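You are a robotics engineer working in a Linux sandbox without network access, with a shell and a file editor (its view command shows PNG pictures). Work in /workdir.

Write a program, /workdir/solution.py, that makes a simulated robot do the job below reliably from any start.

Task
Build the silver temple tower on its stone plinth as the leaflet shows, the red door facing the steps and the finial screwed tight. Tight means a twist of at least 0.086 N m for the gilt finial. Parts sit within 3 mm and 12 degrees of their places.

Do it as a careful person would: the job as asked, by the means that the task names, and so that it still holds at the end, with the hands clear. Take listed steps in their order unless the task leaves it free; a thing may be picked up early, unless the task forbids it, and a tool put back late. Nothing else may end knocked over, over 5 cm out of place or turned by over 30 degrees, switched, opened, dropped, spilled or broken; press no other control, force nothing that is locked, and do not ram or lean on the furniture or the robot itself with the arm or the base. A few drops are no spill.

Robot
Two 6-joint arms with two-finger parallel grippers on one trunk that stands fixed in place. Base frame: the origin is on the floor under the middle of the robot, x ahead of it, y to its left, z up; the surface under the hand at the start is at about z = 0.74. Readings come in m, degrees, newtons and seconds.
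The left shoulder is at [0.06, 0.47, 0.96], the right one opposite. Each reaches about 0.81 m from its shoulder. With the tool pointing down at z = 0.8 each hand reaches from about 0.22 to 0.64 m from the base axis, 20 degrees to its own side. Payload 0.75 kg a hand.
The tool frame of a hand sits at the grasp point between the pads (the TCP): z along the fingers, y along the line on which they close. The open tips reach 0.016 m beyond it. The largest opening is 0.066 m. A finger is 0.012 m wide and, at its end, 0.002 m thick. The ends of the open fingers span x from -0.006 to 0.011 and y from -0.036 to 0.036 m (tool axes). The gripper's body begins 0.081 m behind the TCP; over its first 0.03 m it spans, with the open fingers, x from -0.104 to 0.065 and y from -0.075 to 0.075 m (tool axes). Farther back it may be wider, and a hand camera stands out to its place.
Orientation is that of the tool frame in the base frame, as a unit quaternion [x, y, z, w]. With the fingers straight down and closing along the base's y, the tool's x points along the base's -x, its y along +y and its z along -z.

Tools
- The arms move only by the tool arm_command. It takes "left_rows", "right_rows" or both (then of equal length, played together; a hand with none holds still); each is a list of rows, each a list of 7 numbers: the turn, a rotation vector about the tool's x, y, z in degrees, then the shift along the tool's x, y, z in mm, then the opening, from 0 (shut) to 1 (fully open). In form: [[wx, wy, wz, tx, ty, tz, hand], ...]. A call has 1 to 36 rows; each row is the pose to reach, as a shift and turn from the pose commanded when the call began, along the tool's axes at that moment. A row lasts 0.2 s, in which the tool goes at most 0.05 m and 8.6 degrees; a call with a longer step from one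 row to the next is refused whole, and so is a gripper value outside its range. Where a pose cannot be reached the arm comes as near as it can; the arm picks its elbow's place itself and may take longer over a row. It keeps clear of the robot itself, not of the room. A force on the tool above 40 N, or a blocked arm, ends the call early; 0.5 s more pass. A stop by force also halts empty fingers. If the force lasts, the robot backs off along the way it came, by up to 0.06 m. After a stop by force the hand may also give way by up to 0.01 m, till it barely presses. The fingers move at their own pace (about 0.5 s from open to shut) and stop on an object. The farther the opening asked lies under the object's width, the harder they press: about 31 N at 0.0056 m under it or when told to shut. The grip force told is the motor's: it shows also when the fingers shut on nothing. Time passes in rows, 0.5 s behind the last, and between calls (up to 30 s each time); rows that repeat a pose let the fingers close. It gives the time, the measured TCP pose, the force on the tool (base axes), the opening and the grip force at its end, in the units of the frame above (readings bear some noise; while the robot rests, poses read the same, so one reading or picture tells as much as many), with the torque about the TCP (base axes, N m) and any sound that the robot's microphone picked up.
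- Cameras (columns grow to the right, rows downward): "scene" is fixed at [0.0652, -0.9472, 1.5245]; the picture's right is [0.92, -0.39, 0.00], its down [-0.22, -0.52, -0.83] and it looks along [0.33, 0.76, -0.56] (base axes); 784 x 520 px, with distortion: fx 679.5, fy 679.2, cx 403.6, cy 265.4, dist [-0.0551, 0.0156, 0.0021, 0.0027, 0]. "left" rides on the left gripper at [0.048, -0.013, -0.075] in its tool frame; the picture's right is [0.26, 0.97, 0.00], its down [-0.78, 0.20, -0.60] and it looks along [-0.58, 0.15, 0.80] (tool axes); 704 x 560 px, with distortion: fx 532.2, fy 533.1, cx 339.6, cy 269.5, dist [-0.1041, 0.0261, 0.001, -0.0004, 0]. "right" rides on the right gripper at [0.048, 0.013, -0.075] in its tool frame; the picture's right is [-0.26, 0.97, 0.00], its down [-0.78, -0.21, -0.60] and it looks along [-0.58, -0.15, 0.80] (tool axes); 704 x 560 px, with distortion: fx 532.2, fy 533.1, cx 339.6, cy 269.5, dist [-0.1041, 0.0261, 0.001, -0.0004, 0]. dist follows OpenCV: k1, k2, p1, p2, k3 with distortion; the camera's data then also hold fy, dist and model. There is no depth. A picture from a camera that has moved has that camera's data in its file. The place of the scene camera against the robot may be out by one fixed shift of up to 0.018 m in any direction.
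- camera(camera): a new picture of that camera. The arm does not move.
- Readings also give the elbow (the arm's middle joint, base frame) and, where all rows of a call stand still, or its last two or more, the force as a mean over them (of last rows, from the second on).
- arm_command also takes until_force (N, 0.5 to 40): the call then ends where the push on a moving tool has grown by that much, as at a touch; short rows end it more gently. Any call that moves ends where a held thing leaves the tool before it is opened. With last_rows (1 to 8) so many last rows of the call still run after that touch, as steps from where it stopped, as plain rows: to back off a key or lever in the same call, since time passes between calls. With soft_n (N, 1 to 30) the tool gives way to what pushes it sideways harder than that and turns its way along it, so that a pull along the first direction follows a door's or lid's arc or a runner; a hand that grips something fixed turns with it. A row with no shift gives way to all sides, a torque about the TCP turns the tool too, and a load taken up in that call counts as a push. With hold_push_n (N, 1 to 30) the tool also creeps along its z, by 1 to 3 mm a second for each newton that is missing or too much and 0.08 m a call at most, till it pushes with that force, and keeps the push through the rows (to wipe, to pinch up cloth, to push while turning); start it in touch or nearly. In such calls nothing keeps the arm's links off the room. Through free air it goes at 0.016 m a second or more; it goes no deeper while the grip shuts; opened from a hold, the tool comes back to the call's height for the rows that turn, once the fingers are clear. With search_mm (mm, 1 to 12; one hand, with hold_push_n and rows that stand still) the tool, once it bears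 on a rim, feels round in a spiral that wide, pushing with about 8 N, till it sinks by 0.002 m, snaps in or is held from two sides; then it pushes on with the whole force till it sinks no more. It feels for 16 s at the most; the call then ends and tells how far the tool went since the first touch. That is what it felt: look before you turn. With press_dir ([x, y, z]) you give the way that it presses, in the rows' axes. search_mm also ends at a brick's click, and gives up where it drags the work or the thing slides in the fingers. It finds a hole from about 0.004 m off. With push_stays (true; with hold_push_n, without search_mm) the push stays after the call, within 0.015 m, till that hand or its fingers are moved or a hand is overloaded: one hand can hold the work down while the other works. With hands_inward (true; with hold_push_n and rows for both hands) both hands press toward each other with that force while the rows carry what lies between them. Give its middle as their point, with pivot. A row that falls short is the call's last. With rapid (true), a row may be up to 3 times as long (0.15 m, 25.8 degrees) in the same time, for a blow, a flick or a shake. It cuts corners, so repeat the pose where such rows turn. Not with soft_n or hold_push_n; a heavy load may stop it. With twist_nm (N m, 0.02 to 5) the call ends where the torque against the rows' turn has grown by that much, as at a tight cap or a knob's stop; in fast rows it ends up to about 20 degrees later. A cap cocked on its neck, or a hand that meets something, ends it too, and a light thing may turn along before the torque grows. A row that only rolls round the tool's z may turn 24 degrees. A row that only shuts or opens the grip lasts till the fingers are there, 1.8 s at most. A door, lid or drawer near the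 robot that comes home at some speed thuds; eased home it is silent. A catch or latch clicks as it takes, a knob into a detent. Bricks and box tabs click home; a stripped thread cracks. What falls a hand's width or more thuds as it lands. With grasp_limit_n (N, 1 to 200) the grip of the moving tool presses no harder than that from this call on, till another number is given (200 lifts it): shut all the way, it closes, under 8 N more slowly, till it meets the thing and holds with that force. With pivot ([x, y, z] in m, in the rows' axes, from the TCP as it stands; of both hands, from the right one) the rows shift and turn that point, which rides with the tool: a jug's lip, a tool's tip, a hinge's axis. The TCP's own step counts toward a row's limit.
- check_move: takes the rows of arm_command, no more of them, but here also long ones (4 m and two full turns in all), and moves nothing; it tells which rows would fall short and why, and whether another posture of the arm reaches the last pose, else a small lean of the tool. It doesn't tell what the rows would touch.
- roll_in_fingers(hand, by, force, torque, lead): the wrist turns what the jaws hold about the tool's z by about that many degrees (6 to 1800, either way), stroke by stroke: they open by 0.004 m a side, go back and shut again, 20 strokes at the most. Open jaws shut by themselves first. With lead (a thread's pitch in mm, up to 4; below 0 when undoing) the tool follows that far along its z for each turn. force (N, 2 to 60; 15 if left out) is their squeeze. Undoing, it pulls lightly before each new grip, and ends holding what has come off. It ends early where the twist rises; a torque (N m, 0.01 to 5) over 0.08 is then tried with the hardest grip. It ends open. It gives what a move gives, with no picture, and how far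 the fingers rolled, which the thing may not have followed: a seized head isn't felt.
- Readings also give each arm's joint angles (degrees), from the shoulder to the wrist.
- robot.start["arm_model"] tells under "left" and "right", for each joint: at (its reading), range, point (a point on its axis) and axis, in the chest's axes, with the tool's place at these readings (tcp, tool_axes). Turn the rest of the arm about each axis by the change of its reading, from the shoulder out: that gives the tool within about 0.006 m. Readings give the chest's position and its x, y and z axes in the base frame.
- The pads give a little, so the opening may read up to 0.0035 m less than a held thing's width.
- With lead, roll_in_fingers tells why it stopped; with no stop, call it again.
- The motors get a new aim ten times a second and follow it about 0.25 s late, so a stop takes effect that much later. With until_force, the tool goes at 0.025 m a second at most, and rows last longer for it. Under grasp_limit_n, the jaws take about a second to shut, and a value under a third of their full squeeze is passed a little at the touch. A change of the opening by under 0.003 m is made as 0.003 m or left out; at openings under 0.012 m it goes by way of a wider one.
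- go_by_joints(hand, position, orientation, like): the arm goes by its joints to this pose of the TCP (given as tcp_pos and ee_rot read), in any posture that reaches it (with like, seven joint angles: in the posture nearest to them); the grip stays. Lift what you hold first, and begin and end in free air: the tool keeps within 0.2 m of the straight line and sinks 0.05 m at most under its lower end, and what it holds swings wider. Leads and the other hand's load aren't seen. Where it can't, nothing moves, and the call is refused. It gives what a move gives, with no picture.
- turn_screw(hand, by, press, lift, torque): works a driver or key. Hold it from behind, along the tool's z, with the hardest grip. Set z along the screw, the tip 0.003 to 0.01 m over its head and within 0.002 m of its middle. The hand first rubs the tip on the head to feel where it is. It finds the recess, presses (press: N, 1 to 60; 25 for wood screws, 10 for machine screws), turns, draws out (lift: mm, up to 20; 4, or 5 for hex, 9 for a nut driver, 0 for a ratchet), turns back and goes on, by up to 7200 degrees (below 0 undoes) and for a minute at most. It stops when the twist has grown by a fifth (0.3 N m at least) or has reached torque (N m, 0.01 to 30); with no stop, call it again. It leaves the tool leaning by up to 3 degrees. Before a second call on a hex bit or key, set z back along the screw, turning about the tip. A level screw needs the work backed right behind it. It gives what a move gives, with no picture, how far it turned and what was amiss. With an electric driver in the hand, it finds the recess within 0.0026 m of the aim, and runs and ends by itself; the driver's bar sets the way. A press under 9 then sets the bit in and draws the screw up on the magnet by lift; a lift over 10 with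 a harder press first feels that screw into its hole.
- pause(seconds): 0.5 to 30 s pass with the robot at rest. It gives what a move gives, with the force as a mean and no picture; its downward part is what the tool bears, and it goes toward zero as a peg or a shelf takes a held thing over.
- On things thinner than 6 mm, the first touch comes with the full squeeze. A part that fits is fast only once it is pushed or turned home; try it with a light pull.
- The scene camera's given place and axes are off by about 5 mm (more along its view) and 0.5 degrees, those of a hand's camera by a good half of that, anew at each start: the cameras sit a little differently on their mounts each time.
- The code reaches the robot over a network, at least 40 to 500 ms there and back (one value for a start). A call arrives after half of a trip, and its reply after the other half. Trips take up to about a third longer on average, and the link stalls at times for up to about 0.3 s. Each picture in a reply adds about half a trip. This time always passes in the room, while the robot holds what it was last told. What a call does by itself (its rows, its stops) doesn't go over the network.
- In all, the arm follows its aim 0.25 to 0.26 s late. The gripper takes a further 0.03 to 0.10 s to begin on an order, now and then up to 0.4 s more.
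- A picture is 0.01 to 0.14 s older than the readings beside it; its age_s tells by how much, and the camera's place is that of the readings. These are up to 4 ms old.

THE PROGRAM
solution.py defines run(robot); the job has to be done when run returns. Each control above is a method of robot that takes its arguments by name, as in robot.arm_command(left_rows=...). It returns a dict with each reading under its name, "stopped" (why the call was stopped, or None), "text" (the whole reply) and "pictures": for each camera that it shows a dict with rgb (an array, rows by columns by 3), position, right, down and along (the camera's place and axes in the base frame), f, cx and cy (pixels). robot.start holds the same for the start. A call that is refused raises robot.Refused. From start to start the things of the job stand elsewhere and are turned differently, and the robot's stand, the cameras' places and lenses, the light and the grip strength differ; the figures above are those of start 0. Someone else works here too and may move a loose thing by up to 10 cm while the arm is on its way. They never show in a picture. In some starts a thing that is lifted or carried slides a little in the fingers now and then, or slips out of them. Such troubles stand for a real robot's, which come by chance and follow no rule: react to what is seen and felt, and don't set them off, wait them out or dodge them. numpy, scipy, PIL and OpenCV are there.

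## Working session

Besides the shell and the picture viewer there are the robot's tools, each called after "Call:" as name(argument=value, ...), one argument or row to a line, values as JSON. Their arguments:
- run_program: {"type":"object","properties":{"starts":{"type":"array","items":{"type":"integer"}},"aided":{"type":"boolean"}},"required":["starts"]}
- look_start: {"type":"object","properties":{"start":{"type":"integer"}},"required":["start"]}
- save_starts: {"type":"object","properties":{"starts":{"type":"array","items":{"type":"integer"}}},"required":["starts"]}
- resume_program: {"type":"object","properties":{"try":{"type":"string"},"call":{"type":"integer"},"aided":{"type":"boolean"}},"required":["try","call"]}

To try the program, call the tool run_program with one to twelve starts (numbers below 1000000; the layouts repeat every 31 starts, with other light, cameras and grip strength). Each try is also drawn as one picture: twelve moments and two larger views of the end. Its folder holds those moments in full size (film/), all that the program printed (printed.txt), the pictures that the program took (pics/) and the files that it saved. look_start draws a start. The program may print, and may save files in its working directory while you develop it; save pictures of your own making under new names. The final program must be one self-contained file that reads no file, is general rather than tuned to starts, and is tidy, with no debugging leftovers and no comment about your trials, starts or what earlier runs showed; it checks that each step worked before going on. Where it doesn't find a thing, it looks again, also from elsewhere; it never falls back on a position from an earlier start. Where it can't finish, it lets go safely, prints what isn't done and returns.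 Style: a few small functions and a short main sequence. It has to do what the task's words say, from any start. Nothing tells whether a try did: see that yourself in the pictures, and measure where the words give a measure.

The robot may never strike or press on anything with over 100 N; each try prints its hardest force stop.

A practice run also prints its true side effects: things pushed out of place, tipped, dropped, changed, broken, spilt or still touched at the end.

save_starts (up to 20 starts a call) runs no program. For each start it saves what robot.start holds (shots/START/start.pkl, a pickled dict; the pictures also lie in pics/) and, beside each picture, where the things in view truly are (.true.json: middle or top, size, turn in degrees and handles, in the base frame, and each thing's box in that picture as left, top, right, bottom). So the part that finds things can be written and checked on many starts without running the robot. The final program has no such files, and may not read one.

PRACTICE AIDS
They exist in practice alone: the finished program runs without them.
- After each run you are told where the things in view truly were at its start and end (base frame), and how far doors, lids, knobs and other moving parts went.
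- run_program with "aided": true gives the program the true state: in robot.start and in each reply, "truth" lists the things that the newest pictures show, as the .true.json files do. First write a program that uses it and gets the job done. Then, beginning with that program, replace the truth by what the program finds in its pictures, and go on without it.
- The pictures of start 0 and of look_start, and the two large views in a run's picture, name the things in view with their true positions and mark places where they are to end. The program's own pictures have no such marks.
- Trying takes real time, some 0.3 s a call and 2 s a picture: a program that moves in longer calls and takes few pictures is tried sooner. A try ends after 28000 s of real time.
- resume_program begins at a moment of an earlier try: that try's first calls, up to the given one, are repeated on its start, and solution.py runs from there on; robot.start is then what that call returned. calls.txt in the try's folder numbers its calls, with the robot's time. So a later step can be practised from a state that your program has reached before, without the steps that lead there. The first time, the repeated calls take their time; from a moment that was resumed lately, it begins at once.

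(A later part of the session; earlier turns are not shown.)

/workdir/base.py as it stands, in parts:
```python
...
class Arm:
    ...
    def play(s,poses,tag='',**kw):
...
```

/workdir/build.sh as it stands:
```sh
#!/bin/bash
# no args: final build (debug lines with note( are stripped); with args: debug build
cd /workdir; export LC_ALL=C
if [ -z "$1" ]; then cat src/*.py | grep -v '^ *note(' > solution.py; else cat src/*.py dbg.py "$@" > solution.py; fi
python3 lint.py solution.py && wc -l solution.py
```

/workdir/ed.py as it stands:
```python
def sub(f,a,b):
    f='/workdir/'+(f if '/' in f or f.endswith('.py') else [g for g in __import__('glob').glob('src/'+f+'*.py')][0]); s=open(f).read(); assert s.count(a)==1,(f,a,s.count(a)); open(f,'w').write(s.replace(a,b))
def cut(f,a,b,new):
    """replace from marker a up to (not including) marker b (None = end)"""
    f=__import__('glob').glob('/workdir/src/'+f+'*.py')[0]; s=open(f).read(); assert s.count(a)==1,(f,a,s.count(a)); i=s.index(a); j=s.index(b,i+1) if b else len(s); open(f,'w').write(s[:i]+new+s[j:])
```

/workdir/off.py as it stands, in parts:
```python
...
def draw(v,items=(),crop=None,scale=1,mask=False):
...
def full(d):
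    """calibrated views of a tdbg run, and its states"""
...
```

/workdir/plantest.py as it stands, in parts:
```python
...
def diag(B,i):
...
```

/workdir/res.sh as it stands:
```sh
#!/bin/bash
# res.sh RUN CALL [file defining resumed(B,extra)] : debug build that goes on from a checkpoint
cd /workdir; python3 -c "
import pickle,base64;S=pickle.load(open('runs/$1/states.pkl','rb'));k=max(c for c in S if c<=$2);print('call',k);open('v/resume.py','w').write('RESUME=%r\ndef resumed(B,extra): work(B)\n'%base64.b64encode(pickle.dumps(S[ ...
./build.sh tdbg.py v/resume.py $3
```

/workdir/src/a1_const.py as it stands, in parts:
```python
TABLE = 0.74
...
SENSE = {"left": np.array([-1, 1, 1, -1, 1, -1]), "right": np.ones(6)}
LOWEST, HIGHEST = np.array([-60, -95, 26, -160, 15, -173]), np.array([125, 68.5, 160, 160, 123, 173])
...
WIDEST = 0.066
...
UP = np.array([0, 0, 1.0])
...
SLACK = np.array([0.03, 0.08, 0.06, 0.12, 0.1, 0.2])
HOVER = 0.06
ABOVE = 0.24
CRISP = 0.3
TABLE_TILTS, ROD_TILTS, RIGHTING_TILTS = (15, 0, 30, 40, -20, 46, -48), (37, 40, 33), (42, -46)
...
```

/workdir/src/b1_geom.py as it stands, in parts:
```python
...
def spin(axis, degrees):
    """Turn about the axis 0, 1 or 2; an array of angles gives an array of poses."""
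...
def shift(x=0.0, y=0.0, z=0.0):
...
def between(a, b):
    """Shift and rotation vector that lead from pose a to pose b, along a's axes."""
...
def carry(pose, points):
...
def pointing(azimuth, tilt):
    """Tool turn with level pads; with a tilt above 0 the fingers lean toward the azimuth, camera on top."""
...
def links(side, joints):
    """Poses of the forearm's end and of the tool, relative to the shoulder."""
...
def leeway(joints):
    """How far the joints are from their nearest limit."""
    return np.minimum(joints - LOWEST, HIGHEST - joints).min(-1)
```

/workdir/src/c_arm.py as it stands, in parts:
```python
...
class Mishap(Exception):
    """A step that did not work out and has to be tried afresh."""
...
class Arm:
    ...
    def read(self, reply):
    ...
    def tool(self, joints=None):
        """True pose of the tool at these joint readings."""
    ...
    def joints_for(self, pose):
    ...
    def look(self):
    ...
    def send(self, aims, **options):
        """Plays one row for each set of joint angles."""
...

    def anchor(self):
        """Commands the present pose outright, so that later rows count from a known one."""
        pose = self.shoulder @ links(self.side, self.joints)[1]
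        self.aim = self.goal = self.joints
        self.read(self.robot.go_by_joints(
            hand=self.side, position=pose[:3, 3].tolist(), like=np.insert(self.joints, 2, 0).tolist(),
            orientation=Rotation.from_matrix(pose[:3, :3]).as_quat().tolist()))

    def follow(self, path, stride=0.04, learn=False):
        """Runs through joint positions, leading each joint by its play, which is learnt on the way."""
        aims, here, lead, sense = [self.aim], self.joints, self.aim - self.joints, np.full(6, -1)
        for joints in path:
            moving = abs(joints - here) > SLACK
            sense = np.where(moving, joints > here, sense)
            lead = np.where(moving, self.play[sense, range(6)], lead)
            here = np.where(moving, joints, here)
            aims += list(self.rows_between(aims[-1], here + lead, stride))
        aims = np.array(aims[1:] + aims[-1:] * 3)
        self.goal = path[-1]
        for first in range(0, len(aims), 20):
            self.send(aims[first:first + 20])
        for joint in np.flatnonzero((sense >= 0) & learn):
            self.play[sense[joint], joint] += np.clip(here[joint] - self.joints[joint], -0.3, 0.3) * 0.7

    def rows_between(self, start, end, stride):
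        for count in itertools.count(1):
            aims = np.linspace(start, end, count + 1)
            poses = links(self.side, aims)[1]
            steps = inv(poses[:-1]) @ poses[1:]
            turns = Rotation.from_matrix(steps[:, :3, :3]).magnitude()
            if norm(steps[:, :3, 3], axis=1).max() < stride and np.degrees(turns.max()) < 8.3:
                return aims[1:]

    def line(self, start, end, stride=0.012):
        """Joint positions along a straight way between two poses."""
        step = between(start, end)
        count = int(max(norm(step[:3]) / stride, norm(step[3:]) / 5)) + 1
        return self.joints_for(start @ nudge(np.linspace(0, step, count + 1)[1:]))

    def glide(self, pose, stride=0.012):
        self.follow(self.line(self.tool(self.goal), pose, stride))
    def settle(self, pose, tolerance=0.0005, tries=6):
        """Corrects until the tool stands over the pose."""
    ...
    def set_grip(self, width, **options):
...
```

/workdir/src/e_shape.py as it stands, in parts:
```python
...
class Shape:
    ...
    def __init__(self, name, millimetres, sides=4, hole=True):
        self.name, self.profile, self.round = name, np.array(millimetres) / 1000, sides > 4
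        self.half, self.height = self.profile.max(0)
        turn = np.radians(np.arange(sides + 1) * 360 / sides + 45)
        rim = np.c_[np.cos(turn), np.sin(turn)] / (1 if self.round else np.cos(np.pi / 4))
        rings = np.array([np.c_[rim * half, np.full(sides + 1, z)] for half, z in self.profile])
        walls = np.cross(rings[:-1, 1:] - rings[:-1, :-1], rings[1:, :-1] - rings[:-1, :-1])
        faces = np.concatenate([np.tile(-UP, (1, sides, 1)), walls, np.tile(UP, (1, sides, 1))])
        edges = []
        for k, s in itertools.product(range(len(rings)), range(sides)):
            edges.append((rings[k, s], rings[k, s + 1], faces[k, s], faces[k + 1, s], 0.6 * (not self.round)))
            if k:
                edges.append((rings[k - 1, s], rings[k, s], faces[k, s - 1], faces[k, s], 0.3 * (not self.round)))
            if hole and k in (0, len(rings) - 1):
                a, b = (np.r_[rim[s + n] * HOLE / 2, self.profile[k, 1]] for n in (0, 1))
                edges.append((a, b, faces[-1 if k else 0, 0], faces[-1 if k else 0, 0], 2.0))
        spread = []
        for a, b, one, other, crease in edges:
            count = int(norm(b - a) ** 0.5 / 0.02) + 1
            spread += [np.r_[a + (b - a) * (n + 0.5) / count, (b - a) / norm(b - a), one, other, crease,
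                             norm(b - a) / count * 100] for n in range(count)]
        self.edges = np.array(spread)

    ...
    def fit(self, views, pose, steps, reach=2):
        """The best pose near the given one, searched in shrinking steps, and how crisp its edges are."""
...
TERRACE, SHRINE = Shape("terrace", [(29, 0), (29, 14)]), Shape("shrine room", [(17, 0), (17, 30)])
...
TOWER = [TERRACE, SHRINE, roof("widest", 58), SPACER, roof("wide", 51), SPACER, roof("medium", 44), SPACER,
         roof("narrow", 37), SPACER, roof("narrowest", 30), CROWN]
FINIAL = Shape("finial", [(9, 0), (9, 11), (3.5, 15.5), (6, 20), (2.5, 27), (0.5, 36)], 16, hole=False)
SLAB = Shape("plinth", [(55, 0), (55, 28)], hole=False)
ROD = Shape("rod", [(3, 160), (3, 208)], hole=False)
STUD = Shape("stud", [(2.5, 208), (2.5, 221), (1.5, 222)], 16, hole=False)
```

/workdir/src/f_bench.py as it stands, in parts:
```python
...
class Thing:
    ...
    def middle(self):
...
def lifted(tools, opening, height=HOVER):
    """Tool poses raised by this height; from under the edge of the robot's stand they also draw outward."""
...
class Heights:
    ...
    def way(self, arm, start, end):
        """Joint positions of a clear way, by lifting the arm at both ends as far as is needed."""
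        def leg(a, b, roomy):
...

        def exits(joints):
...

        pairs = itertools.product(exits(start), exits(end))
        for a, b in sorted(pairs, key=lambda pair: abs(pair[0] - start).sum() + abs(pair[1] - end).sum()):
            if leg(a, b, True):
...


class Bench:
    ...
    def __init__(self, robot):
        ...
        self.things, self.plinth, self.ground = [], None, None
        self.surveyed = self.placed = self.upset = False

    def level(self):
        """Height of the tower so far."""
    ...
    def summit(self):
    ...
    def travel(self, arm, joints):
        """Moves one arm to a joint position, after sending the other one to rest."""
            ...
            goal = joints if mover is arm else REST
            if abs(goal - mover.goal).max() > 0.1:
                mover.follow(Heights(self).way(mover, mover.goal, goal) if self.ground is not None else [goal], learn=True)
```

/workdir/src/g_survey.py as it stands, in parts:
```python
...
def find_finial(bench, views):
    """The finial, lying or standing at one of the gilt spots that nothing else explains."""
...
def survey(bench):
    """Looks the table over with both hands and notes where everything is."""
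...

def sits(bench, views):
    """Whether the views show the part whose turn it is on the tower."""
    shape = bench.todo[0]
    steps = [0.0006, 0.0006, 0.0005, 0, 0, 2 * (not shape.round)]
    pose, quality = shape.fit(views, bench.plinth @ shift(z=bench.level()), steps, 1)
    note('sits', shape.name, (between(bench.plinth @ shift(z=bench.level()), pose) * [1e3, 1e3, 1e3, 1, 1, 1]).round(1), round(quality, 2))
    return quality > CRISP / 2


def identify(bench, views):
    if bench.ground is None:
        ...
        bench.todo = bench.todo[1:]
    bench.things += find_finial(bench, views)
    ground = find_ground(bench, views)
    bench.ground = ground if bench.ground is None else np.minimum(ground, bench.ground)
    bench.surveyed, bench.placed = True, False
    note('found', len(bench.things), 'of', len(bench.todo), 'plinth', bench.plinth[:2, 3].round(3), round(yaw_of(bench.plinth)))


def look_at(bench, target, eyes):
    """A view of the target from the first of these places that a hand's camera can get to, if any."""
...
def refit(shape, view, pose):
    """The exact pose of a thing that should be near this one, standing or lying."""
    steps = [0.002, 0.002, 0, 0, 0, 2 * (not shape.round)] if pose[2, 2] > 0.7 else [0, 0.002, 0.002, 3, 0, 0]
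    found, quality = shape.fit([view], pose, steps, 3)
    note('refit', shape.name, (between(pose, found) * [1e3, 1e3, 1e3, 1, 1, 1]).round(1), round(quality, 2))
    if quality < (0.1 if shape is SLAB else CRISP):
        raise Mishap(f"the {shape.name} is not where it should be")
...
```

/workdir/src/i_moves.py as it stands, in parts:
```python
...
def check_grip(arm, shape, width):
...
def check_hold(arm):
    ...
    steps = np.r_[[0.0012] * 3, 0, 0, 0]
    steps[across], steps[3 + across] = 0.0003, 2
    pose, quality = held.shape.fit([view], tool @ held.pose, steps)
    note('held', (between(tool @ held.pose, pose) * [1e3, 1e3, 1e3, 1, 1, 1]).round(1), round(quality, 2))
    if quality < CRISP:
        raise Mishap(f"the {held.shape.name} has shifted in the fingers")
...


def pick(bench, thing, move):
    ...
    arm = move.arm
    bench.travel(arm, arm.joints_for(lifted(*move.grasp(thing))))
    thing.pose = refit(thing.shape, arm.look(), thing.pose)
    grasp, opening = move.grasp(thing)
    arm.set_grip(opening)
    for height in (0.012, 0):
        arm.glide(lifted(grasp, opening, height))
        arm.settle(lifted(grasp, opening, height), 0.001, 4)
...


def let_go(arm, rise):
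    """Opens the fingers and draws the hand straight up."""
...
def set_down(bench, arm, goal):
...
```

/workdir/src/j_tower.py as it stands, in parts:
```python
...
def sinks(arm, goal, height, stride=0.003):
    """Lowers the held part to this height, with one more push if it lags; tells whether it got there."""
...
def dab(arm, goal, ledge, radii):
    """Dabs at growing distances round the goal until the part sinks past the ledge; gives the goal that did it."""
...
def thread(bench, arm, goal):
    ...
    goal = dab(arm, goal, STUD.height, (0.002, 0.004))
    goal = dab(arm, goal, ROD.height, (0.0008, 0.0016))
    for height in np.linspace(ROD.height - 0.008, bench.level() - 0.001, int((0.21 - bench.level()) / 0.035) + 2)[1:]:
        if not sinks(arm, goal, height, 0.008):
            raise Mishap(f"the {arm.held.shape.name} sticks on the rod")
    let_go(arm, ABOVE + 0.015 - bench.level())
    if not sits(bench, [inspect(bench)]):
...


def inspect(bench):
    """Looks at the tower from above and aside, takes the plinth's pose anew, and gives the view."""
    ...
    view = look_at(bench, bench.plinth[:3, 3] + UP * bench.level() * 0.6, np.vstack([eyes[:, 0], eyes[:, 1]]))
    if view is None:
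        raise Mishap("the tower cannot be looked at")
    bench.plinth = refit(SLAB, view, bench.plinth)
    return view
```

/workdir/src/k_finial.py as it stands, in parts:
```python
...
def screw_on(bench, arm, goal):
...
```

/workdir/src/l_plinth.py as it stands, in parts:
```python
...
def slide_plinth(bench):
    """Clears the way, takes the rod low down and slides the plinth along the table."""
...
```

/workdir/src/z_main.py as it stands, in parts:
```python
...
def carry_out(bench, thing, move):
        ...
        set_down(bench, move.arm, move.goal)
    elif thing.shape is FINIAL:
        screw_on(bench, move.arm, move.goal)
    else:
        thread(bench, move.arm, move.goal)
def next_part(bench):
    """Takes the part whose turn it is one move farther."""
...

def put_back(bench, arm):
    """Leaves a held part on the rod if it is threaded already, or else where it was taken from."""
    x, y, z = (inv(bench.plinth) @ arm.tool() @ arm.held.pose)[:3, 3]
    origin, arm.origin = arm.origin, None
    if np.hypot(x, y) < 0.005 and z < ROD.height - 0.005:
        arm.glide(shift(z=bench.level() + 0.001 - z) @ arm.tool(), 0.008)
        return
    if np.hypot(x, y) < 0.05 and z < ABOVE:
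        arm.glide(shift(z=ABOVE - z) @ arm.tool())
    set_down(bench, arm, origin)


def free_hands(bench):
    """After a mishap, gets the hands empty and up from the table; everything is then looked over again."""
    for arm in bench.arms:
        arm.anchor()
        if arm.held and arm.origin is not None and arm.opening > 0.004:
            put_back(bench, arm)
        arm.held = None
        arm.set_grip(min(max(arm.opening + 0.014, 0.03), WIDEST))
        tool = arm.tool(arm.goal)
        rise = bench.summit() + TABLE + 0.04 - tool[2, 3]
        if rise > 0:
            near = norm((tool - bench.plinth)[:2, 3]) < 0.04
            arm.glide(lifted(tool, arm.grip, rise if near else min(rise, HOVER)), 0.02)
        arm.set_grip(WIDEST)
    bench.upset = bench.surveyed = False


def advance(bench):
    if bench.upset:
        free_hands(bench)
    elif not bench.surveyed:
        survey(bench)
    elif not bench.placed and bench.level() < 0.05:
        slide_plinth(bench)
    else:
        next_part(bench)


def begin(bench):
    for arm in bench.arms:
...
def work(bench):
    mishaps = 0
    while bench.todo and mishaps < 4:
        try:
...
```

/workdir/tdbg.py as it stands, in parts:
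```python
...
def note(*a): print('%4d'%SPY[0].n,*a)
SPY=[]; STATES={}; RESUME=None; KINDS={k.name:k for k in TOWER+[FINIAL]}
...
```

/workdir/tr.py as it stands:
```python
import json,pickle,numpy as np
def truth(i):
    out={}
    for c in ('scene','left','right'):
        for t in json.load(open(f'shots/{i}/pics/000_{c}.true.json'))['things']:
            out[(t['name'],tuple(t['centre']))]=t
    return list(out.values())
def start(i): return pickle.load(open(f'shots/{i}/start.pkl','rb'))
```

View /workdir/v/a.png

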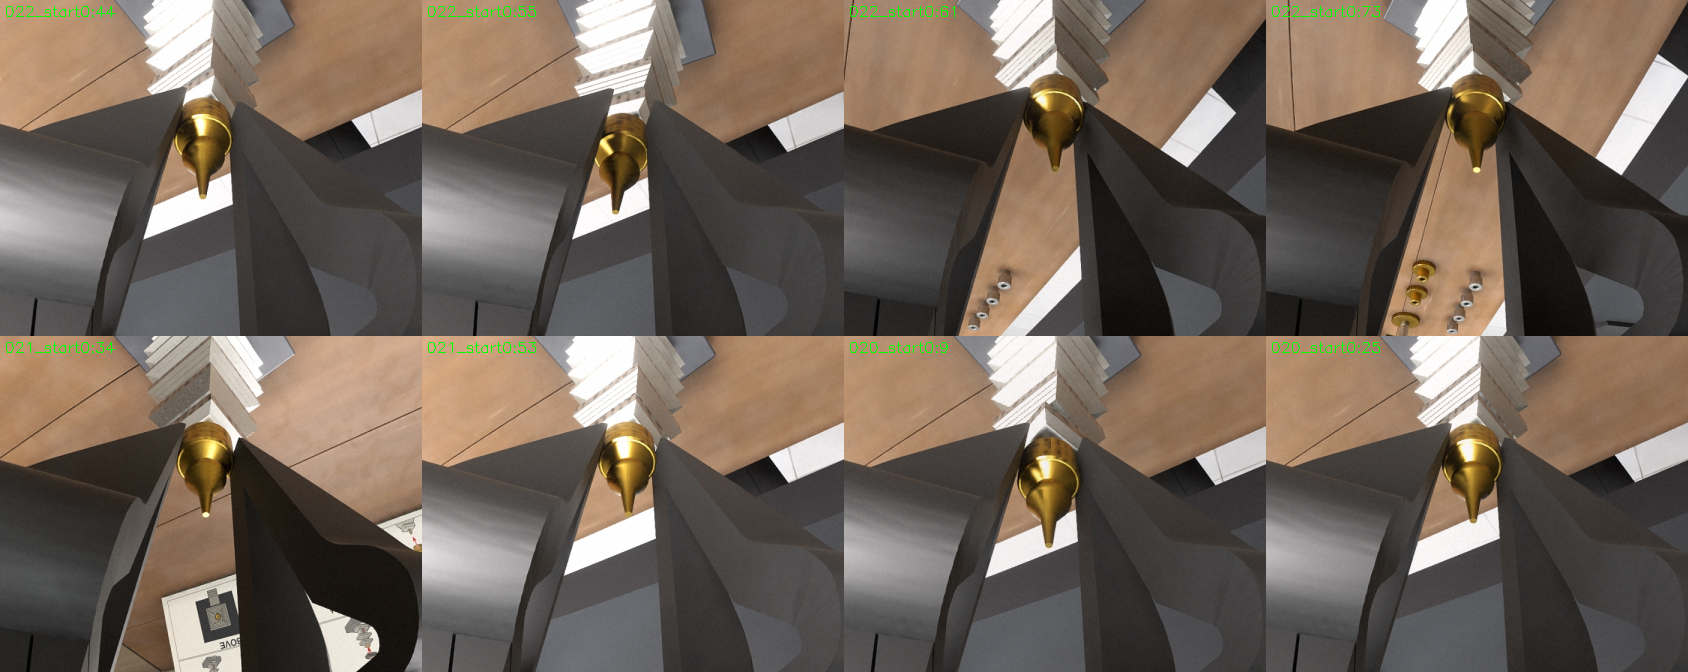

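```bash
cd /workdir
grep -n -A16 "622 MOVE finial" runs/018_start0/printed.txt | cut -c1-200; python3 - <<'EOF'
from off import *
print([t for t in truth(0).values() if 'finial' in t['name']] if isinstance(truth(0),dict) else truth(0))
arms,V,L,S=full('runs/018_start0'); ims=[]
for c in (648,649,650,651,652,653):
    if c in V:
        th=[t for t in S[645]['things']][0]; ims.append(draw(V[c],[(FINIAL,th[1])],mask=True))
for c in (751,756,766):
    c=max(k for k in V if k<=c); v=V[c]
    hand=np.diag([1,-1,-1,1.]); hand[2,3]=.018
    pose=v.arm.tool(v.joints)@hand if c<760 else S[763]['bench']['plinth']@shift(z=.215)
    ims.append(draw(v,[(FINIAL,pose)],crop=(carry(pose,[UP*.018])[0],560),scale=2.5))
ims=[cv2.copyMakeBorder(i,0,0,0,704-i.shape[1],0) for i in ims]
cv2.imwrite('v/a.png',np.vstack([np.hstack(ims[:2]),np.hstack(ims[2:4])]))
EOF
```

```text
194: 622 MOVE finial right tilt 15 0 [ 0.465 -0.087  0.749] -> [ 0.459 -0.131  0.749]
195- 626 refit finial [ 0.   0.   0.3 -0.4 -0.   0. ] 0.63
196- 632 at grasp [-0.6 -0.5  0.4 -0.1 -0.1 -0. ]
197- 645 MOVE finial right tilt 46 0 [ 0.445 -0.12   0.749] -> [ 0.32  -0.045  0.74 ]
198- 647 refit finial [-0.  0.  0. -0.  0. -0.] 0.0
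199-Trying again, as the finial is not where it should be.
200- 700 plinth [(array([ 0.0038, -0.0012]), array([0.376, 0.044]), np.float64(0.65)), (array([-0.0045,  0.0111]), array([0.168, 0.392]), np.float64(-0.66)), (array([ 0.0077, -0.0076]), array([0.716, 
201- 700 finial [(array([ 0.4575, -0.1326]), np.float64(2.78)), (array([ 0.4527, -0.1277]), np.float64(1.99)), (array([0.3571, 0.4452]), np.float64(1.57))]
202- 700 found 1 of 1 plinth [0.38  0.043] 99
203- 700 MOVE finial right tilt 15 0 [ 0.444 -0.121  0.749] -> [ 0.437 -0.125  0.749]
204- 703 refit finial [ 0.  -1.5  0.4 -2.4  0.  -0. ] 0.64
205- 706 at grasp [-0.7  0.2  1.1  0.1 -0.1  0.4]
206- 714 MOVE finial right tilt 42 0 [ 0.42  -0.12   0.749] -> [ 0.32  -0.045  0.74 ]
207- 717 refit finial [ 0.  -1.4  0.1 -0.6  0.   0. ] 0.79
208- 720 at grasp [ 0.1  0.9 -0.5 -0.2 -0.3  0.4]
209- 731 MOVE finial left tilt 0 0 [ 0.32  -0.045  0.758] -> [0.38  0.043 0.951]
210- 736 refit finial [0.1 1.9 0.  0.  0.  0. ] 0.53
[{'name': 'stone plinth', 'centre': [0.417, 0.02, 0.851], 'size': [0.11, 0.128, 0.222], 'yaw': 99.0, 'tilt': 0, 'foot_top_z': [0.74, 0.962], 'box': [444, 31, 620, 223]}, {'name': 'silver terrace', 'centre': [0.539, 0.017, 0.747], 'size': [0.058, 0.058, 0.014], 'yaw': -13.0, 'tilt': 0, 'foot_top_z': [0.74, 0.754], 'box': [511, 232, 569, 294]}, {'name': 'silver shrine room', 'centre': [0.292, -0.177, 0.755], 'size': [0.034, 0.034, 0.03], 'yaw': -87.0, 'tilt': 0, 'foot_top_z': [0.74, 0.77], 'box': [211, 28, 280, 99]}, {'name': 'widest silver roof', 'centre': [0.3, 0.16, 0.748], 'size': [0.058, 0.058, 0.017], 'yaw': -104.0, 'tilt': 0, 'foot_top_z': [0.74, 0.757], 'box': [662, -27, 707, -20]}, {'name': 'gilt spacer', 'centre': [0.257, -0.011, 0.745], 'size': [0.02, 0.02, 0.011], 'yaw': -95.0, 'tilt': 0, 'foot_top_z':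 [0.74, 0.751]}, {'name': 'wide silver roof', 'centre': [0.533, -0.24, 0.748], 'size': [0.051, 0.051, 0.017], 'yaw': -129.0, 'tilt': 0, 'foot_top_z': [0.74, 0.757], 'box': [252, 290, 317, 346]}, {'name': 'gilt spacer', 'centre': [0.534, 0.178, 0.745], 'size': [0.02, 0.02, 0.011], 'yaw': 150.0, 'tilt': 0, 'foot_top_z': [0.74, 0.751]}, {'name': 'medium silver roof', 'centre': [0.307, 0.303, 0.748], 'size': [0.044, 0.044, 0.017], 'yaw': -74.0, 'tilt': 0, 'foot_top_z': [0.74, 0.757]}, {'name': 'gilt spacer', 'centre': [0.29, -0.106, 0.745], 'size': [0.02, 0.02, 0.011], 'yaw': 72.0, 'tilt': 0, 'foot_top_z': [0.74, 0.751], 'box': [326, 10, 355, 43]}, {'name': 'narrow silver roof', 'centre': [0.604, -0.133, 0.748], 'size': [0.037, 0.037, 0.017], 'yaw': 16.0, 'tilt': 0, 'foot_top_z': [0.74, 0.757], 'box': [381, 324, 430, 367]}, {'name': 'gilt spacer', 'centre': [0.479, -0.168, 0.745], 'size': [0.02, 0.02, 0.011], 'yaw': 140.0, 'tilt': 0, 'foot_top_z': [0.74, 0.751], 'box': [322, 242, 351, 273]}, {'name': 'narrowest silver roof', 'centre': [0.355, -0.276, 0.748], 'size': [0.03, 0.03, 0.017], 'yaw': 144.0, 'tilt': 0, 'foot_top_z': [0.74, 0.757], 'box': [148, 148, 192, 194]}, {'name': 'silver crown block', 'centre': [0.311, -0.044, 0.745], 'size': [0.022, 0.022, 0.01], 'yaw': 19.0, 'tilt': 0, 'foot_top_z': [0.74, 0.75], 'box': [409, 7, 452, 53]}, {'name': 'gilt finial', 'centre': [0.467, -0.088, 0.749], 'size': [0.017, 0.018, 0.036], 'yaw': 21.0, 'tilt': 90, 'foot_top_z': [0.74, 0.757], 'box': [400, 206, 432, 242]}, {'name': 'red polish stick', 'centre': [0.259, -0.42, 0.767], 'size': [0.028, 0.018, 0.055], 'yaw': -100.0, 'tilt': 0, 'foot_top_z': [0.74, 0.795], 'box': [-36, 105, -14, 140]}]Traceback (most recent call last):
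  File "<stdin>", line 13, in <module>
    return _nx.concatenate(arrs, 0, dtype=dtype, casting=casting)
           ~~~~~~~~~~~~~~~^^^^^^^^^^^^^^^^^^^^^^^^^^^^^^^^^^^^^^^
ValueError: all the input array dimensions except for the concatenation axis must match exactly, but along dimension 1, the array at index 0 has size 1408 and the array at index 1 has size 704
```

```bash
cd /workdir && python3 - <<'EOF'
from off import *
arms,V,L,S=full('runs/018_start0'); ims=[]
th=S[645]['things'][0]; ims.append(draw(V[647],[(FINIAL,th[1])],mask=True))
for c in (751,756,766):
    c=max(k for k in V if k<=c); v=V[c]
    hand=np.diag([1,-1,-1,1.]); hand[2,3]=.018
    pose=v.arm.tool(v.joints)@hand if c<760 else S[763]['bench']['plinth']@shift(z=.215)
    ims.append(draw(v,[(FINIAL,pose)],crop=(carry(pose,[UP*.018])[0],560),scale=2.5))
ims=[cv2.copyMakeBorder(i,0,0,0,704-i.shape[1],0) for i in ims]
cv2.imwrite('v/a.png',np.vstack([np.hstack(ims[:2]),np.hstack(ims[2:4])]))
EOF
```

```text
(no output)
```

View /workdir/v/a.png

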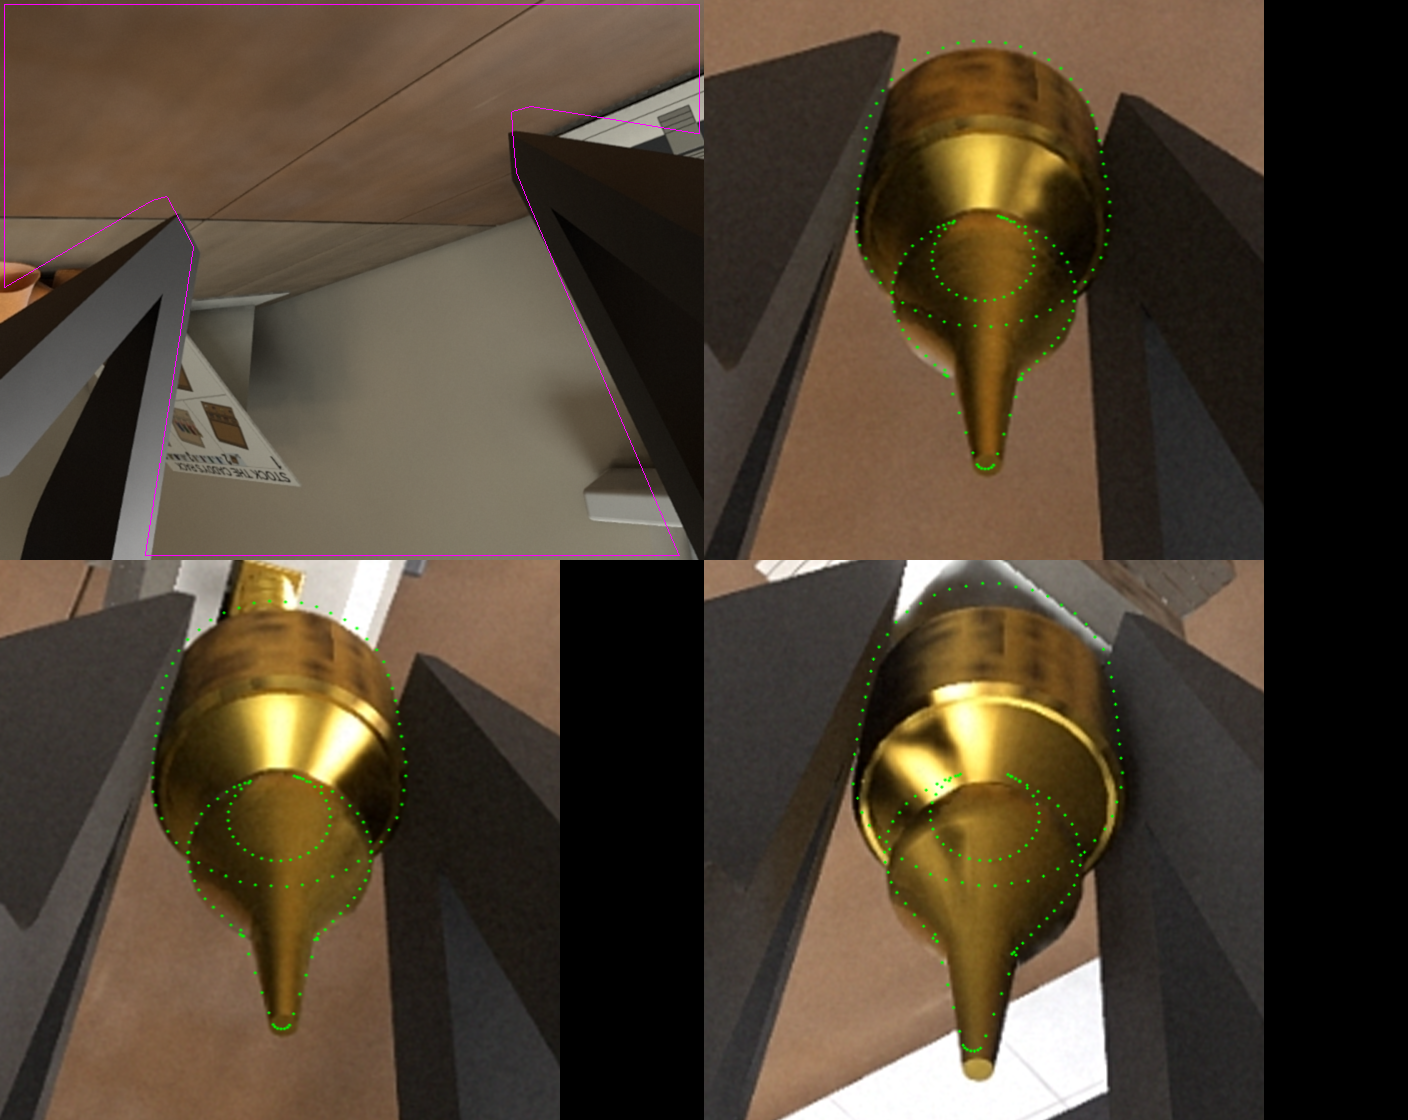

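```bash
cd /workdir && cat > e_2.py <<'EOF'
from ed import *
sub('e_','[(9, 0), (9, 11), (3.5, 15.5), (6, 20), (2.5, 27), (0.5, 36)], 16, hole=False)','[(8.7, 0), (8.7, 10.5), (3.5, 15.5), (6.2, 20), (2.3, 27), (0.8, 36)], 16, hole=False)')
sub('e_','''            edges.append((rings[k, s], rings[k, s + 1], faces[k, s], faces[k + 1, s], 0.6 * (not self.round)))
''','''            if np.cross(faces[k, s], faces[k + 1, s]) @ (rings[k, s] - rings[k, s + 1]) > 0:
                edges.append((rings[k, s], rings[k, s + 1], faces[k, s], faces[k + 1, s], 0.6 * (not self.round)))
''')
sub('b1','''    return np.minimum(joints - LOWEST, HIGHEST - joints).min(-1)''','''    return np.minimum((joints - LOWEST) * [1, 1, 0.5, 1, 1, 1], HIGHEST - joints).min(-1)''')
sub('b1','"""How far the joints are from their nearest limit."""','"""How far the joints are from their nearest limit; a straight elbow is shunned twice as widely."""')
cut('c_','    def anchor','    def rows_between','''    def anchor(self):
        """Commands the present pose outright, so that later rows count from a known one."""
        self.goal, self.aim = self.joints, self.joints + self.play.mean(0)
        pose = self.shoulder @ links(self.side, self.aim)[1]
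        self.read(self.robot.go_by_joints(
            hand=self.side, position=pose[:3, 3].tolist(), like=np.insert(self.aim, 2, 0).tolist(),
            orientation=Rotation.from_matrix(pose[:3, :3]).as_quat().tolist()))

    def run_through(self, aims, retries=2):
        """Plays any number of rows. With the elbow nearly straight, mere friction can read as a stopping force."""
        try:
            for first in range(0, len(aims), 20):
                self.send(aims[first:first + 20])
        except Mishap as stop:
            if not retries or self.joints[2] > 60 or "force" not in str(stop):
                raise
            self.anchor()
            rest = aims[abs(aims - self.aim).max(1).argmin():]
            self.run_through(np.vstack([self.rows_between(self.aim, rest[0], 0.003), rest, rest[-1:]]), retries - 1)

    def follow(self, path, stride=0.04, learn=False):
        """Runs through joint positions, leading each joint by its play, which is learnt on the way."""
        aims, here, lead, sense = [self.aim], self.joints, self.aim - self.joints, np.full(6, -1)
        for joints in path:
            moving = abs(joints - here) > SLACK
            sense = np.where(moving, joints > here, sense)
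            lead = np.where(moving, self.play[sense, range(6)], lead)
            here = np.where(moving, joints, here)
            aims += list(self.rows_between(aims[-1], here + lead, stride))
        self.run_through(np.array(aims[1:] + aims[-1:] * 3))
        self.goal = path[-1]
        for joint in np.flatnonzero((sense >= 0) & learn):
            self.play[sense[joint], joint] += np.clip(here[joint] - self.joints[joint], -0.3, 0.3) * 0.7

    def roll(self, joints, step, **options):
        """Rolls the wrist to its new angle in such steps, with the other joints in the middle of their play."""
        rolls = np.linspace(self.aim[5], joints[5], int(abs(joints[5] - self.aim[5]) / step) + 2)
        others = (joints + self.play.mean(0))[:5]
        self.send(np.array([np.r_[others, roll] for roll in np.r_[rolls, rolls[-1]]]), **options)
        self.goal = joints

''')
sub('f_','''        pairs = itertools.product(exits(start), exits(end))''','''        pairs = itertools.product(exits(start.clip(LOWEST + 0.1, HIGHEST - 0.1)), exits(end))''')
sub('f_','self.surveyed = self.placed = self.upset = False','self.surveyed = self.placed = self.upset = self.tight = False')
cut('g_','    shape = bench.todo[0]\n    if sum','    ground = find_ground','''    bench.things += find_finial(bench, views)
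    shape = bench.todo[0]
    if sum(thing.shape is shape for thing in bench.things) < bench.todo.count(shape) and sits(bench, views):
        bench.todo = bench.todo[1:]
''')
cut('g_','def sits','def identify','''def sits(bench, views):
    """Whether the views show the part whose turn it is on the tower."""
    shape = bench.todo[0]
    steps = [0.0006, 0.0006, 0.0015, 0, 0, 0] if shape is FINIAL else [0.0006, 0.0006, 0.0005, 0, 0, 2]
    pose, quality = shape.fit(views, bench.plinth @ shift(z=bench.level()), steps, 1)
    note('sits', shape.name, (between(bench.plinth @ shift(z=bench.level()), pose) * [1e3, 1e3, 1e3, 1, 1, 1]).round(1), round(quality, 2))
    return quality > CRISP


''')
sub('a1','CRISP = 0.3','CRISP = 0.1')
sub('i_','''    steps[across], steps[3 + across] = 0.0003, 2
''','''    steps[across], steps[3 + across] = 0.0003, 2
    steps[2] *= held.shape is not FINIAL
''')
sub('i_','''    bench.travel(arm, arm.joints_for(lifted(*move.grasp(thing))))
    thing.pose = refit(thing.shape, arm.look(), thing.pose)
    grasp, opening = move.grasp(thing)
''','''    hover = lifted(*move.grasp(thing))
    if hover[2, 0] < -0.1:
        eyes = carry(shift(*thing.middle()) @ spin(2, np.arange(0, 360, 60)), [[0.05, 0, 0.17], [0.1, 0, 0.25]])
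        view = look_at(bench, thing.middle(), eyes.swapaxes(0, 1).reshape(-1, 3))
    else:
        bench.travel(arm, arm.joints_for(hover))
        view = arm.look()
    thing.pose = refit(thing.shape, view, thing.pose)
    grasp, opening = move.grasp(thing)
    bench.travel(arm, arm.joints_for(lifted(grasp, opening)))
''')
sub('f_','if abs(goal - mover.goal).max() > 0.1:','if abs(goal - mover.goal).max() > 3:')
sub('i_','''    for height in (0.012, 0):
        arm.glide(lifted(grasp''','''    for height in (0.012, 0):
        arm.glide(lifted(grasp''')
sub('g_','''    steps = [0.002, 0.002, 0, 0, 0, 2 * (not shape.round)] if''','''    if view is None:
        raise Mishap(f"the {shape.name} cannot be looked at")
    steps = [0.002, 0.002, 0, 0, 0, 2 * (not shape.round)] if''')
sub('g_',"quality < (0.1 if shape is SLAB else CRISP)","quality < CRISP")
sub('j_','''    if view is None:
        raise Mishap("the tower cannot be looked at")
''','')
sub('j_','> -5)]','> -1.5)]')
sub('j_','''    goal = dab(arm, goal, ROD.height, (0.0008, 0.0016))
    for height in np.linspace(ROD.height - 0.008, bench.level() - 0.001, int((0.21 - bench.level()) / 0.035) + 2)[1:]:
        if not sinks(arm, goal, height, 0.008):
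            raise Mishap(f"the {arm.held.shape.name} sticks on the rod")
''','''    if arm.held.shape is not FINIAL:
        goal = dab(arm, goal, ROD.height, (0.0008, 0.0016))
        for height in np.linspace(0.2, bench.level() - 0.001, int((0.21 - bench.level()) / 0.035) + 2)[1:]:
            if not sinks(arm, goal, height, 0.008):
                raise Mishap(f"the {arm.held.shape.name} sticks on the rod")
''')
open('src/k_finial.py','w').write('''
# ---------------------------------------------------------------- screwing the finial tight

def wrist_over(arm, point, height, roll):
    """Joints that have the hand upright over the point, its wrist rolled by this much against the thread's sense."""
    joints = arm.joints_for(shift(*point[:2], TABLE + height) @ pointing(0, 0))
    return np.r_[joints[:5], -roll * SENSE[arm.side][5]]


def stroke(bench, arm):
    """Sights the finial from two sides and gives it up to one turn; gives the turn if the twist ended it."""
    pose, views = bench.plinth @ shift(z=bench.level() + 0.002), []
    arm.set_grip(0.038)
    for roll in (0, STROKE / 2):
        arm.roll(wrist_over(arm, pose[:, 3], GRIP_HEIGHT + 0.002, roll), 23)
        views.append(arm.look())
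    pose, quality = FINIAL.fit(views, pose, [0.001, 0.001, 0.001, 0, 0, 0], 3)
    note('finial on stud', (between(bench.plinth @ shift(z=bench.level()), pose) * 1e3)[:3].round(1), round(quality, 2), (arm.tool()[:3, 3] - pose[:3, 3]).round(4))
    if quality < CRISP:
        raise Mishap("the finial is not on the stud")
    bench.plinth[:2, 3] = pose[:2, 3]
    arm.settle(arm.tool(wrist_over(arm, pose[:, 3], GRIP_HEIGHT, STROKE / 2)), 0.0007, 4)
    arm.set_grip(0)
    check_grip(arm, FINIAL, 2 * FINIAL.half)
    start = arm.joints[5]
    try:
        arm.roll(wrist_over(arm, pose[:, 3], GRIP_HEIGHT - 0.002, -STROKE / 2), 10.5, twist_nm=TWIST)
    except Mishap as stop:
        note('stop', round(arm.joints[5] - start), str(stop)[:90])
        if "torque" not in str(stop):
            raise
        arm.anchor()
        return abs(arm.joints[5] - start) if pose[2, 3] < TABLE + bench.level() + 0.002 else np.inf
    note('turned', (arm.aim - arm.joints).round(2), (arm.tool()[:3, 3] - pose[:3, 3]).round(4), arm.opening)
    return np.inf


def tighten(bench):
    """Turns the finial stroke by stroke, until a fresh grip meets the full twist at once."""
    arm = max(bench.arms, key=lambda arm: leeway(wrist_over(arm, bench.plinth[:, 3], GRIP_HEIGHT, 0)))
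    bench.travel(arm, wrist_over(arm, bench.plinth[:, 3], GRIP_HEIGHT + 0.04, 0))
    arm.glide(arm.tool(wrist_over(arm, bench.plinth[:, 3], GRIP_HEIGHT + 0.002, 0)))
    for _ in range(14):
        if stroke(bench, arm) < 45:
            arm.set_grip(0.038)
            arm.glide(shift(z=0.04) @ arm.tool(arm.goal))
            arm.set_grip(WIDEST)
            bench.tight = True
            return
    raise Mishap("the finial does not get tight")

''')
open('src/a1_const.py','a').write('STROKE, GRIP_HEIGHT, TWIST = 336, 0.231, 0.13\n')
sub('z_','''    elif thing.shape is FINIAL:
        screw_on(bench, move.arm, move.goal)
''','')
cut('z_','def put_back','def begin','''def put_back(bench, arm):
    """Leaves a held part on the rod if it is threaded already, or else where it was taken from."""
    x, y, z = (inv(bench.plinth) @ arm.tool() @ arm.held.pose)[:3, 3]
    if np.hypot(x, y) < 0.005 and z < ROD.height - 0.005:
        arm.glide(shift(z=bench.level() + 0.001 - z) @ arm.tool(), 0.008)
    else:
        arm.glide(shift(z=ABOVE + 0.01 - z if np.hypot(x, y) < 0.08 else 0.02) @ arm.tool())
        set_down(bench, arm, arm.origin)


def free_hands(bench):
    """After a mishap, gets the hands empty and up from the table; everything is then looked over again."""
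    for arm in bench.arms:
        arm.anchor()
        if arm.held and arm.opening > 0.004:
            put_back(bench, arm)
        arm.held = None
        arm.set_grip(min(max(arm.opening + 0.014, 0.038), WIDEST))
        tool = arm.tool(arm.goal)
        rise = bench.summit() + TABLE + 0.04 - tool[2, 3]
        if rise > 0:
            near = norm((tool - bench.plinth)[:2, 3]) < 0.04
            arm.glide(lifted(tool, arm.grip, rise if near else min(rise, HOVER)), 0.02)
        arm.set_grip(WIDEST)
    bench.todo = bench.todo or [FINIAL]
    bench.upset = bench.surveyed = False


def advance(bench):
    if bench.upset:
        free_hands(bench)
    elif not bench.surveyed:
        survey(bench)
    elif not bench.placed and bench.level() < 0.05:
        slide_plinth(bench)
    elif bench.todo:
        next_part(bench)
    else:
        tighten(bench)


''')
sub('z_','while bench.todo and mishaps < 4','while not bench.tight and mishaps < 4')
EOF
python3 e_2.py && python3 - <<'EOF'
from off import *
print(len(FINIAL.edges),len(TERRACE.edges),len(TOWER[2].edges),len(STUD.edges))
arms,V,L,S=full('runs/018_start0'); ims=[]
for c in (751,756,766):
    c=max(k for k in V if k<=c); v=V[c]
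    hand=np.diag([1,-1,-1,1.]); hand[2,3]=.018
    pose=v.arm.tool(v.joints)@hand if c<760 else S[763]['bench']['plinth']@shift(z=.215)
    for st in ([.0012,.0003,.0012,0,2,0],[.0012,.0003,0,0,2,0]):
        p,q=FINIAL.fit([v],pose,st); print(c,(between(pose,p)*[1e3,1e3,1e3,1,1,1]).round(1),round(q,2))
    ims.append(draw(v,[(FINIAL,p)],crop=(carry(pose,[UP*.018])[0],560),scale=2.5))
cv2.imwrite('v/a.png',np.hstack(ims))
arms,V,L,S=full('runs/018_start28')
for c in (690,693,695,698,774,778,780,786):
    v=V[c]; pose=v.arm.tool(v.joints)@hand
    for st in ([.0012,.0003,.0012,0,2,0],[.0012,.0003,0,0,2,0]):
        p,q=FINIAL.fit([v],pose,st); print(c,(between(pose,p)*[1e3,1e3,1e3,1,1,1]).round(1),round(q,2),end=' | ')
    print()
EOF
```

```text
560 168 232 224
749 [-0.8 -0.4 -1.9 -0.   0.2  0. ] 0.85
749 [ 0.1 -0.1  0.  -0.   0.4  0. ] 0.7
756 [-1.1 -0.4 -2.3 -0.   0.2 -0. ] 0.74
756 [ 0.1 -0.1  0.  -0.   0.4 -0. ] 0.62
766 [ 0.1  0.5  1.1  0.  -0.1 -0. ] 0.84
766 [ 1.1  0.9  0.   0.  -1.2  0. ] 0.79
690 [-1.9 -0.3  0.7  0.   0.5  0. ] 0.73 | 690 [-2.2 -0.5  0.   0.  -0.   0. ] 0.73 | 
693 [-2.6 -0.5 -1.  -0.   0.6 -0. ] 0.87 | 693 [-2.2 -0.3  0.  -0.   1.4 -0. ] 0.84 | 
695 [-2.4 -0.3  0.1 -0.   2.   0. ] 0.95 | 695 [-2.5 -0.3  0.  -0.   2.   0. ] 0.94 | 
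698 [-2.4 -0.4 -0.4 -0.   1.1  0. ] 0.9 | 698 [-2.5 -0.3  0.  -0.   2.   0. ] 0.94 | 
774 [-0.3 -0.3 -1.4 -0.   0.2  0. ] 0.81 | 774 [-0.1  0.1  0.  -0.   2.   0. ] 0.71 | 
778 [-0.8 -0.4 -2.8 -0.   0.4  0. ] 0.92 | 778 [ 0.2  0.1  0.  -0.   2.   0. ] 0.84 | 
780 [-0.8 -0.4 -2.6 -0.   0.6  0. ] 0.91 | 780 [0.2 0.1 0.  0.  1.9 0. ] 0.86 | 
786 [-1.3 -0.9 -4.5 -0.  -2.1 -0. ] 0.98 | 786 [ 0.2  0.1  0.   0.   2.  -0. ] 0.81 | 
```

```bash
cd /workdir && cat > x5.py <<'EOF'
def fin(B,arm,tag):
    T={t['name']:t for t in B.robot.truth}
    f=[t for k,t in T.items() if 'finial' in k]; p=[t for k,t in T.items() if 'plinth' in k or 'crown' in k]
    print('   ',tag,[[x[k] for k in ('centre','yaw','tilt')] for x in f+p[:1]])
def st(arm,r,tag): print(SPY[0].n,tag,'z %.4f'%(arm.tool()[2,3]-TABLE),arm.tool()[:2,3],'q6 %.1f lag'%arm.joints[5],(arm.aim-arm.joints).round(2),'T',r[arm.side+'_wrist_torque'][2],'op',arm.opening,r.get('heard') or '')
_stroke=stroke
def stroke(B,arm):
    r=_stroke(B,arm); fin(B,arm,'before stroke')
    if r<45:
        base=wrist_over(arm,B.plinth[:,3],GRIP_HEIGHT-.002,0)
        for k in range(14):
            base[5]=arm.aim[5]-(1 if k<3 else 5); arm.roll(base.copy(),5); st(arm,B.robot.last,'more')
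            if k%3==1: arm.look(); fin(B,arm,'')
    return r
def resumed(B,goal):
    arm=B.arms[0]; arm.held.pose[2,3]=.018; B.tight=False; B.upset=False
    goal=dab(arm,goal,STUD.height,(.002,.004))
    let_go(arm, ABOVE + 0.015 - B.level())
    print(sits(B,[inspect(B)])); fin(B,arm,'mounted'); B.todo=[]
    tighten(B)
EOF
./res.sh 018_start0 763 x5.py
```

```text
call 763
1378 solution.py
```

Call:
resume_program(
  try="018_start0",
  call=763,
  aided=true,
)

```text
start 0: the program ran to its end; ended at 1653 s after 81 calls; force stops 0; side effects: tw finial is still touched; picture: runs/023_start0/film.png
truly, at the start (base frame, m): stone plinth middle [0.417, 0.02, 0.851], turned 99.0 degrees; silver terrace middle [0.539, 0.017, 0.747], turned -13.0 degrees; silver shrine room middle [0.292, -0.177, 0.755], turned -87.0 degrees; widest silver roof middle [0.3, 0.16, 0.748], turned -104.0 degrees; gilt spacer middle [0.257, -0.011, 0.745], turned -95.0 degrees; wide silver roof middle [0.533, -0.24, 0.748], turned -129.0 degrees; gilt spacer middle [0.534, 0.178, 0.745], turned 150.0 degrees; medium silver roof middle [0.307, 0.303, 0.748], turned -74.0 degrees; gilt spacer middle [0.29, -0.106, 0.745], turned 72.0 degrees; narrow silver roof middle [0.604, -0.133, 0.748], turned 16.0 degrees; gilt spacer middle [0.479, -0.168, 0.745], turned 140.0 degrees; narrowest silver roof middle [0.355, -0.276, 0.748], turned 144.0 degrees; silver crown block middle [0.311, -0.044, 0.745], turned 19.0 degrees; gilt finial middle [0.467, -0.088, 0.749], turned 21.0 degrees; red polish stick middle [0.259, -0.42, 0.767], turned -100.0 degrees
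truly, at the end (base frame, m): stone plinth middle [0.387, 0.046, 0.854], turned 96.0 degrees; silver terrace middle [0.378, 0.041, 0.778], turned 4.0 degrees; silver shrine room middle [0.378, 0.042, 0.8], turned 95.0 degrees; widest silver roof middle [0.378, 0.043, 0.823], turned 6.0 degrees; wide silver roof middle [0.378, 0.045, 0.851], turned -85.0 degrees; medium silver roof middle [0.378, 0.047, 0.879], turned 95.0 degrees; narrow silver roof middle [0.377, 0.048, 0.907], turned 95.0 degrees; gilt spacer middle [0.378, 0.049, 0.921], turned 4.0 degrees; narrowest silver roof middle [0.378, 0.05, 0.935], turned 2.0 degrees; silver crown block middle [0.377, 0.05, 0.948], turned -88.0 degrees; gilt finial middle [0.377, 0.052, 0.971], turned -132.0 degrees; red polish stick middle [0.259, -0.42, 0.767], turned -100.0 degrees; blue polish stick middle [0.259, -0.484, 0.767], turned -93.0 degrees; white finishing mop middle [0.325, -0.475, 0.748], turned -90.0 degrees; yellow calico mop middle [0.325, -0.405, 0.748], turned -90.0 degrees; leaflet middle [0.775, 0.006, 0.873], turned -92.0 degrees
[0.381, 0.041, 0.973], -47.0, 0], [[0.39, 0.043, 0.851], 99.0, 0]]
  20 finial on stud [0.6 0.9 3.8] 0.87 [ 0.0009 -0.0009  0.0176]
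  24 turned [-0.03 -1.48 -0.17  0.13 -0.08 -0.43] [ 0.0004 -0.0006  0.0153] 0.0163
    before stroke [[[0.381, 0.041, 0.973], -23.0, 0], [[0.39, 0.043, 0.851], 99.0, 0]]
  29 finial on stud [ 0.1 -0.   3. ] 0.92 [ 0.0003 -0.      0.0208]
  33 turned [-0.04 -1.22 -0.45  0.13 -0.07 -0.01] [-0.0002  0.0002  0.0182] 0.0166
    before stroke [[[0.381, 0.042, 0.972], 4.0, 0], [[0.39, 0.043, 0.851], 99.0, 0]]
  38 finial on stud [0.6 0.2 2.3] 0.93 [ 0.0001 -0.0011  0.0247]
  41 turned [-0.04 -1.44 -0.6   0.13  0.08 -0.3 ] [-0.0001  0.0001  0.0166] 0.0166
    before stroke [[[0.381, 0.042, 0.971], 28.0, 0], [[0.39, 0.043, 0.851], 99.0, 0]]
  46 finial on stud [ 0.1 -0.4  1.9] 0.95 [-0.0006 -0.0004  0.0233]
  50 turned [-0.1  -1.44 -0.77  0.13  0.11 -0.42] [-0.0008  0.0001  0.0165] 0.0163
    before stroke [[[0.381, 0.042, 0.97], 51.0, 0], [[0.39, 0.043, 0.851], 99.0, 0]]
  55 finial on stud [-0.   0.1  1.3] 0.93 [ 0.0001 -0.0012  0.0214]
  61 turned [-0.05 -1.05 -0.73 -0.07  0.41 -0.5 ] [ 0.0005 -0.0007  0.0208] 0.0163
    before stroke [[[0.381, 0.042, 0.97], 80.0, 0], [[0.39, 0.043, 0.851], 99.0, 0]]
  66 finial on stud [-0.2 -0.1  0.3] 0.95 [ 0.0004 -0.0001  0.0263]
  72 turned [ 0.   -1.16 -0.48 -0.07  0.19 -0.08] [ 0.0007 -0.0005  0.0209] 0.0166
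    before stroke [[[0.381, 0.042, 0.969], 106.0, 0], [[0.39, 0.043, 0.851], 99.0, 0]]
  77 finial on stud [ 0.2 -0.1 -0.4] 0.99 [ 0.0005 -0.0007  0.0249]
  [call 81 arm_command stopped: stopped in row 35 (left hand): the held thing left the tool; the commanded pose is now the measured one]
  81 stop -336 stopped in row 35 (left hand): the held thing left the tool; the commanded pose is now the
CRASH Traceback (most recent call last):
  File "solution.py", line 1115, in stroke
    arm.roll(wrist_over(arm, pose[:, 3], GRIP_HEIGHT - 0.002, -STROKE / 2), 10.5, twist_nm=TWIST)
    ~~~~~~~~^^^^^^^^^^^^^^^^^^^^^^^^^^^^^^^^^^^^^^^^^^^^^^^^^^^^^^^^^^^^^^^^^^^^^^^^^^^^^^^^^^^^^
  File "solution.py", line 241, in roll
    self.send(np.array([np.r_[others, roll] for roll in np.r_[rolls, rolls[-1]]]), **options)
    ~~~~~~~~~^^^^^^^^^^^^^^^^^^^^^^^^^^^^^^^^^^^^^^^^^^^^^^^^^^^^^^^^^^^^^^^^^^^^^^^^^^^^^^^^
  File "solution.py", line 200, in send
    raise Mishap(reply["stopped"])
<run_path>.Mishap: stopped in row 35 (left hand): the held thing left the tool; the commanded pose is now the measured one
```

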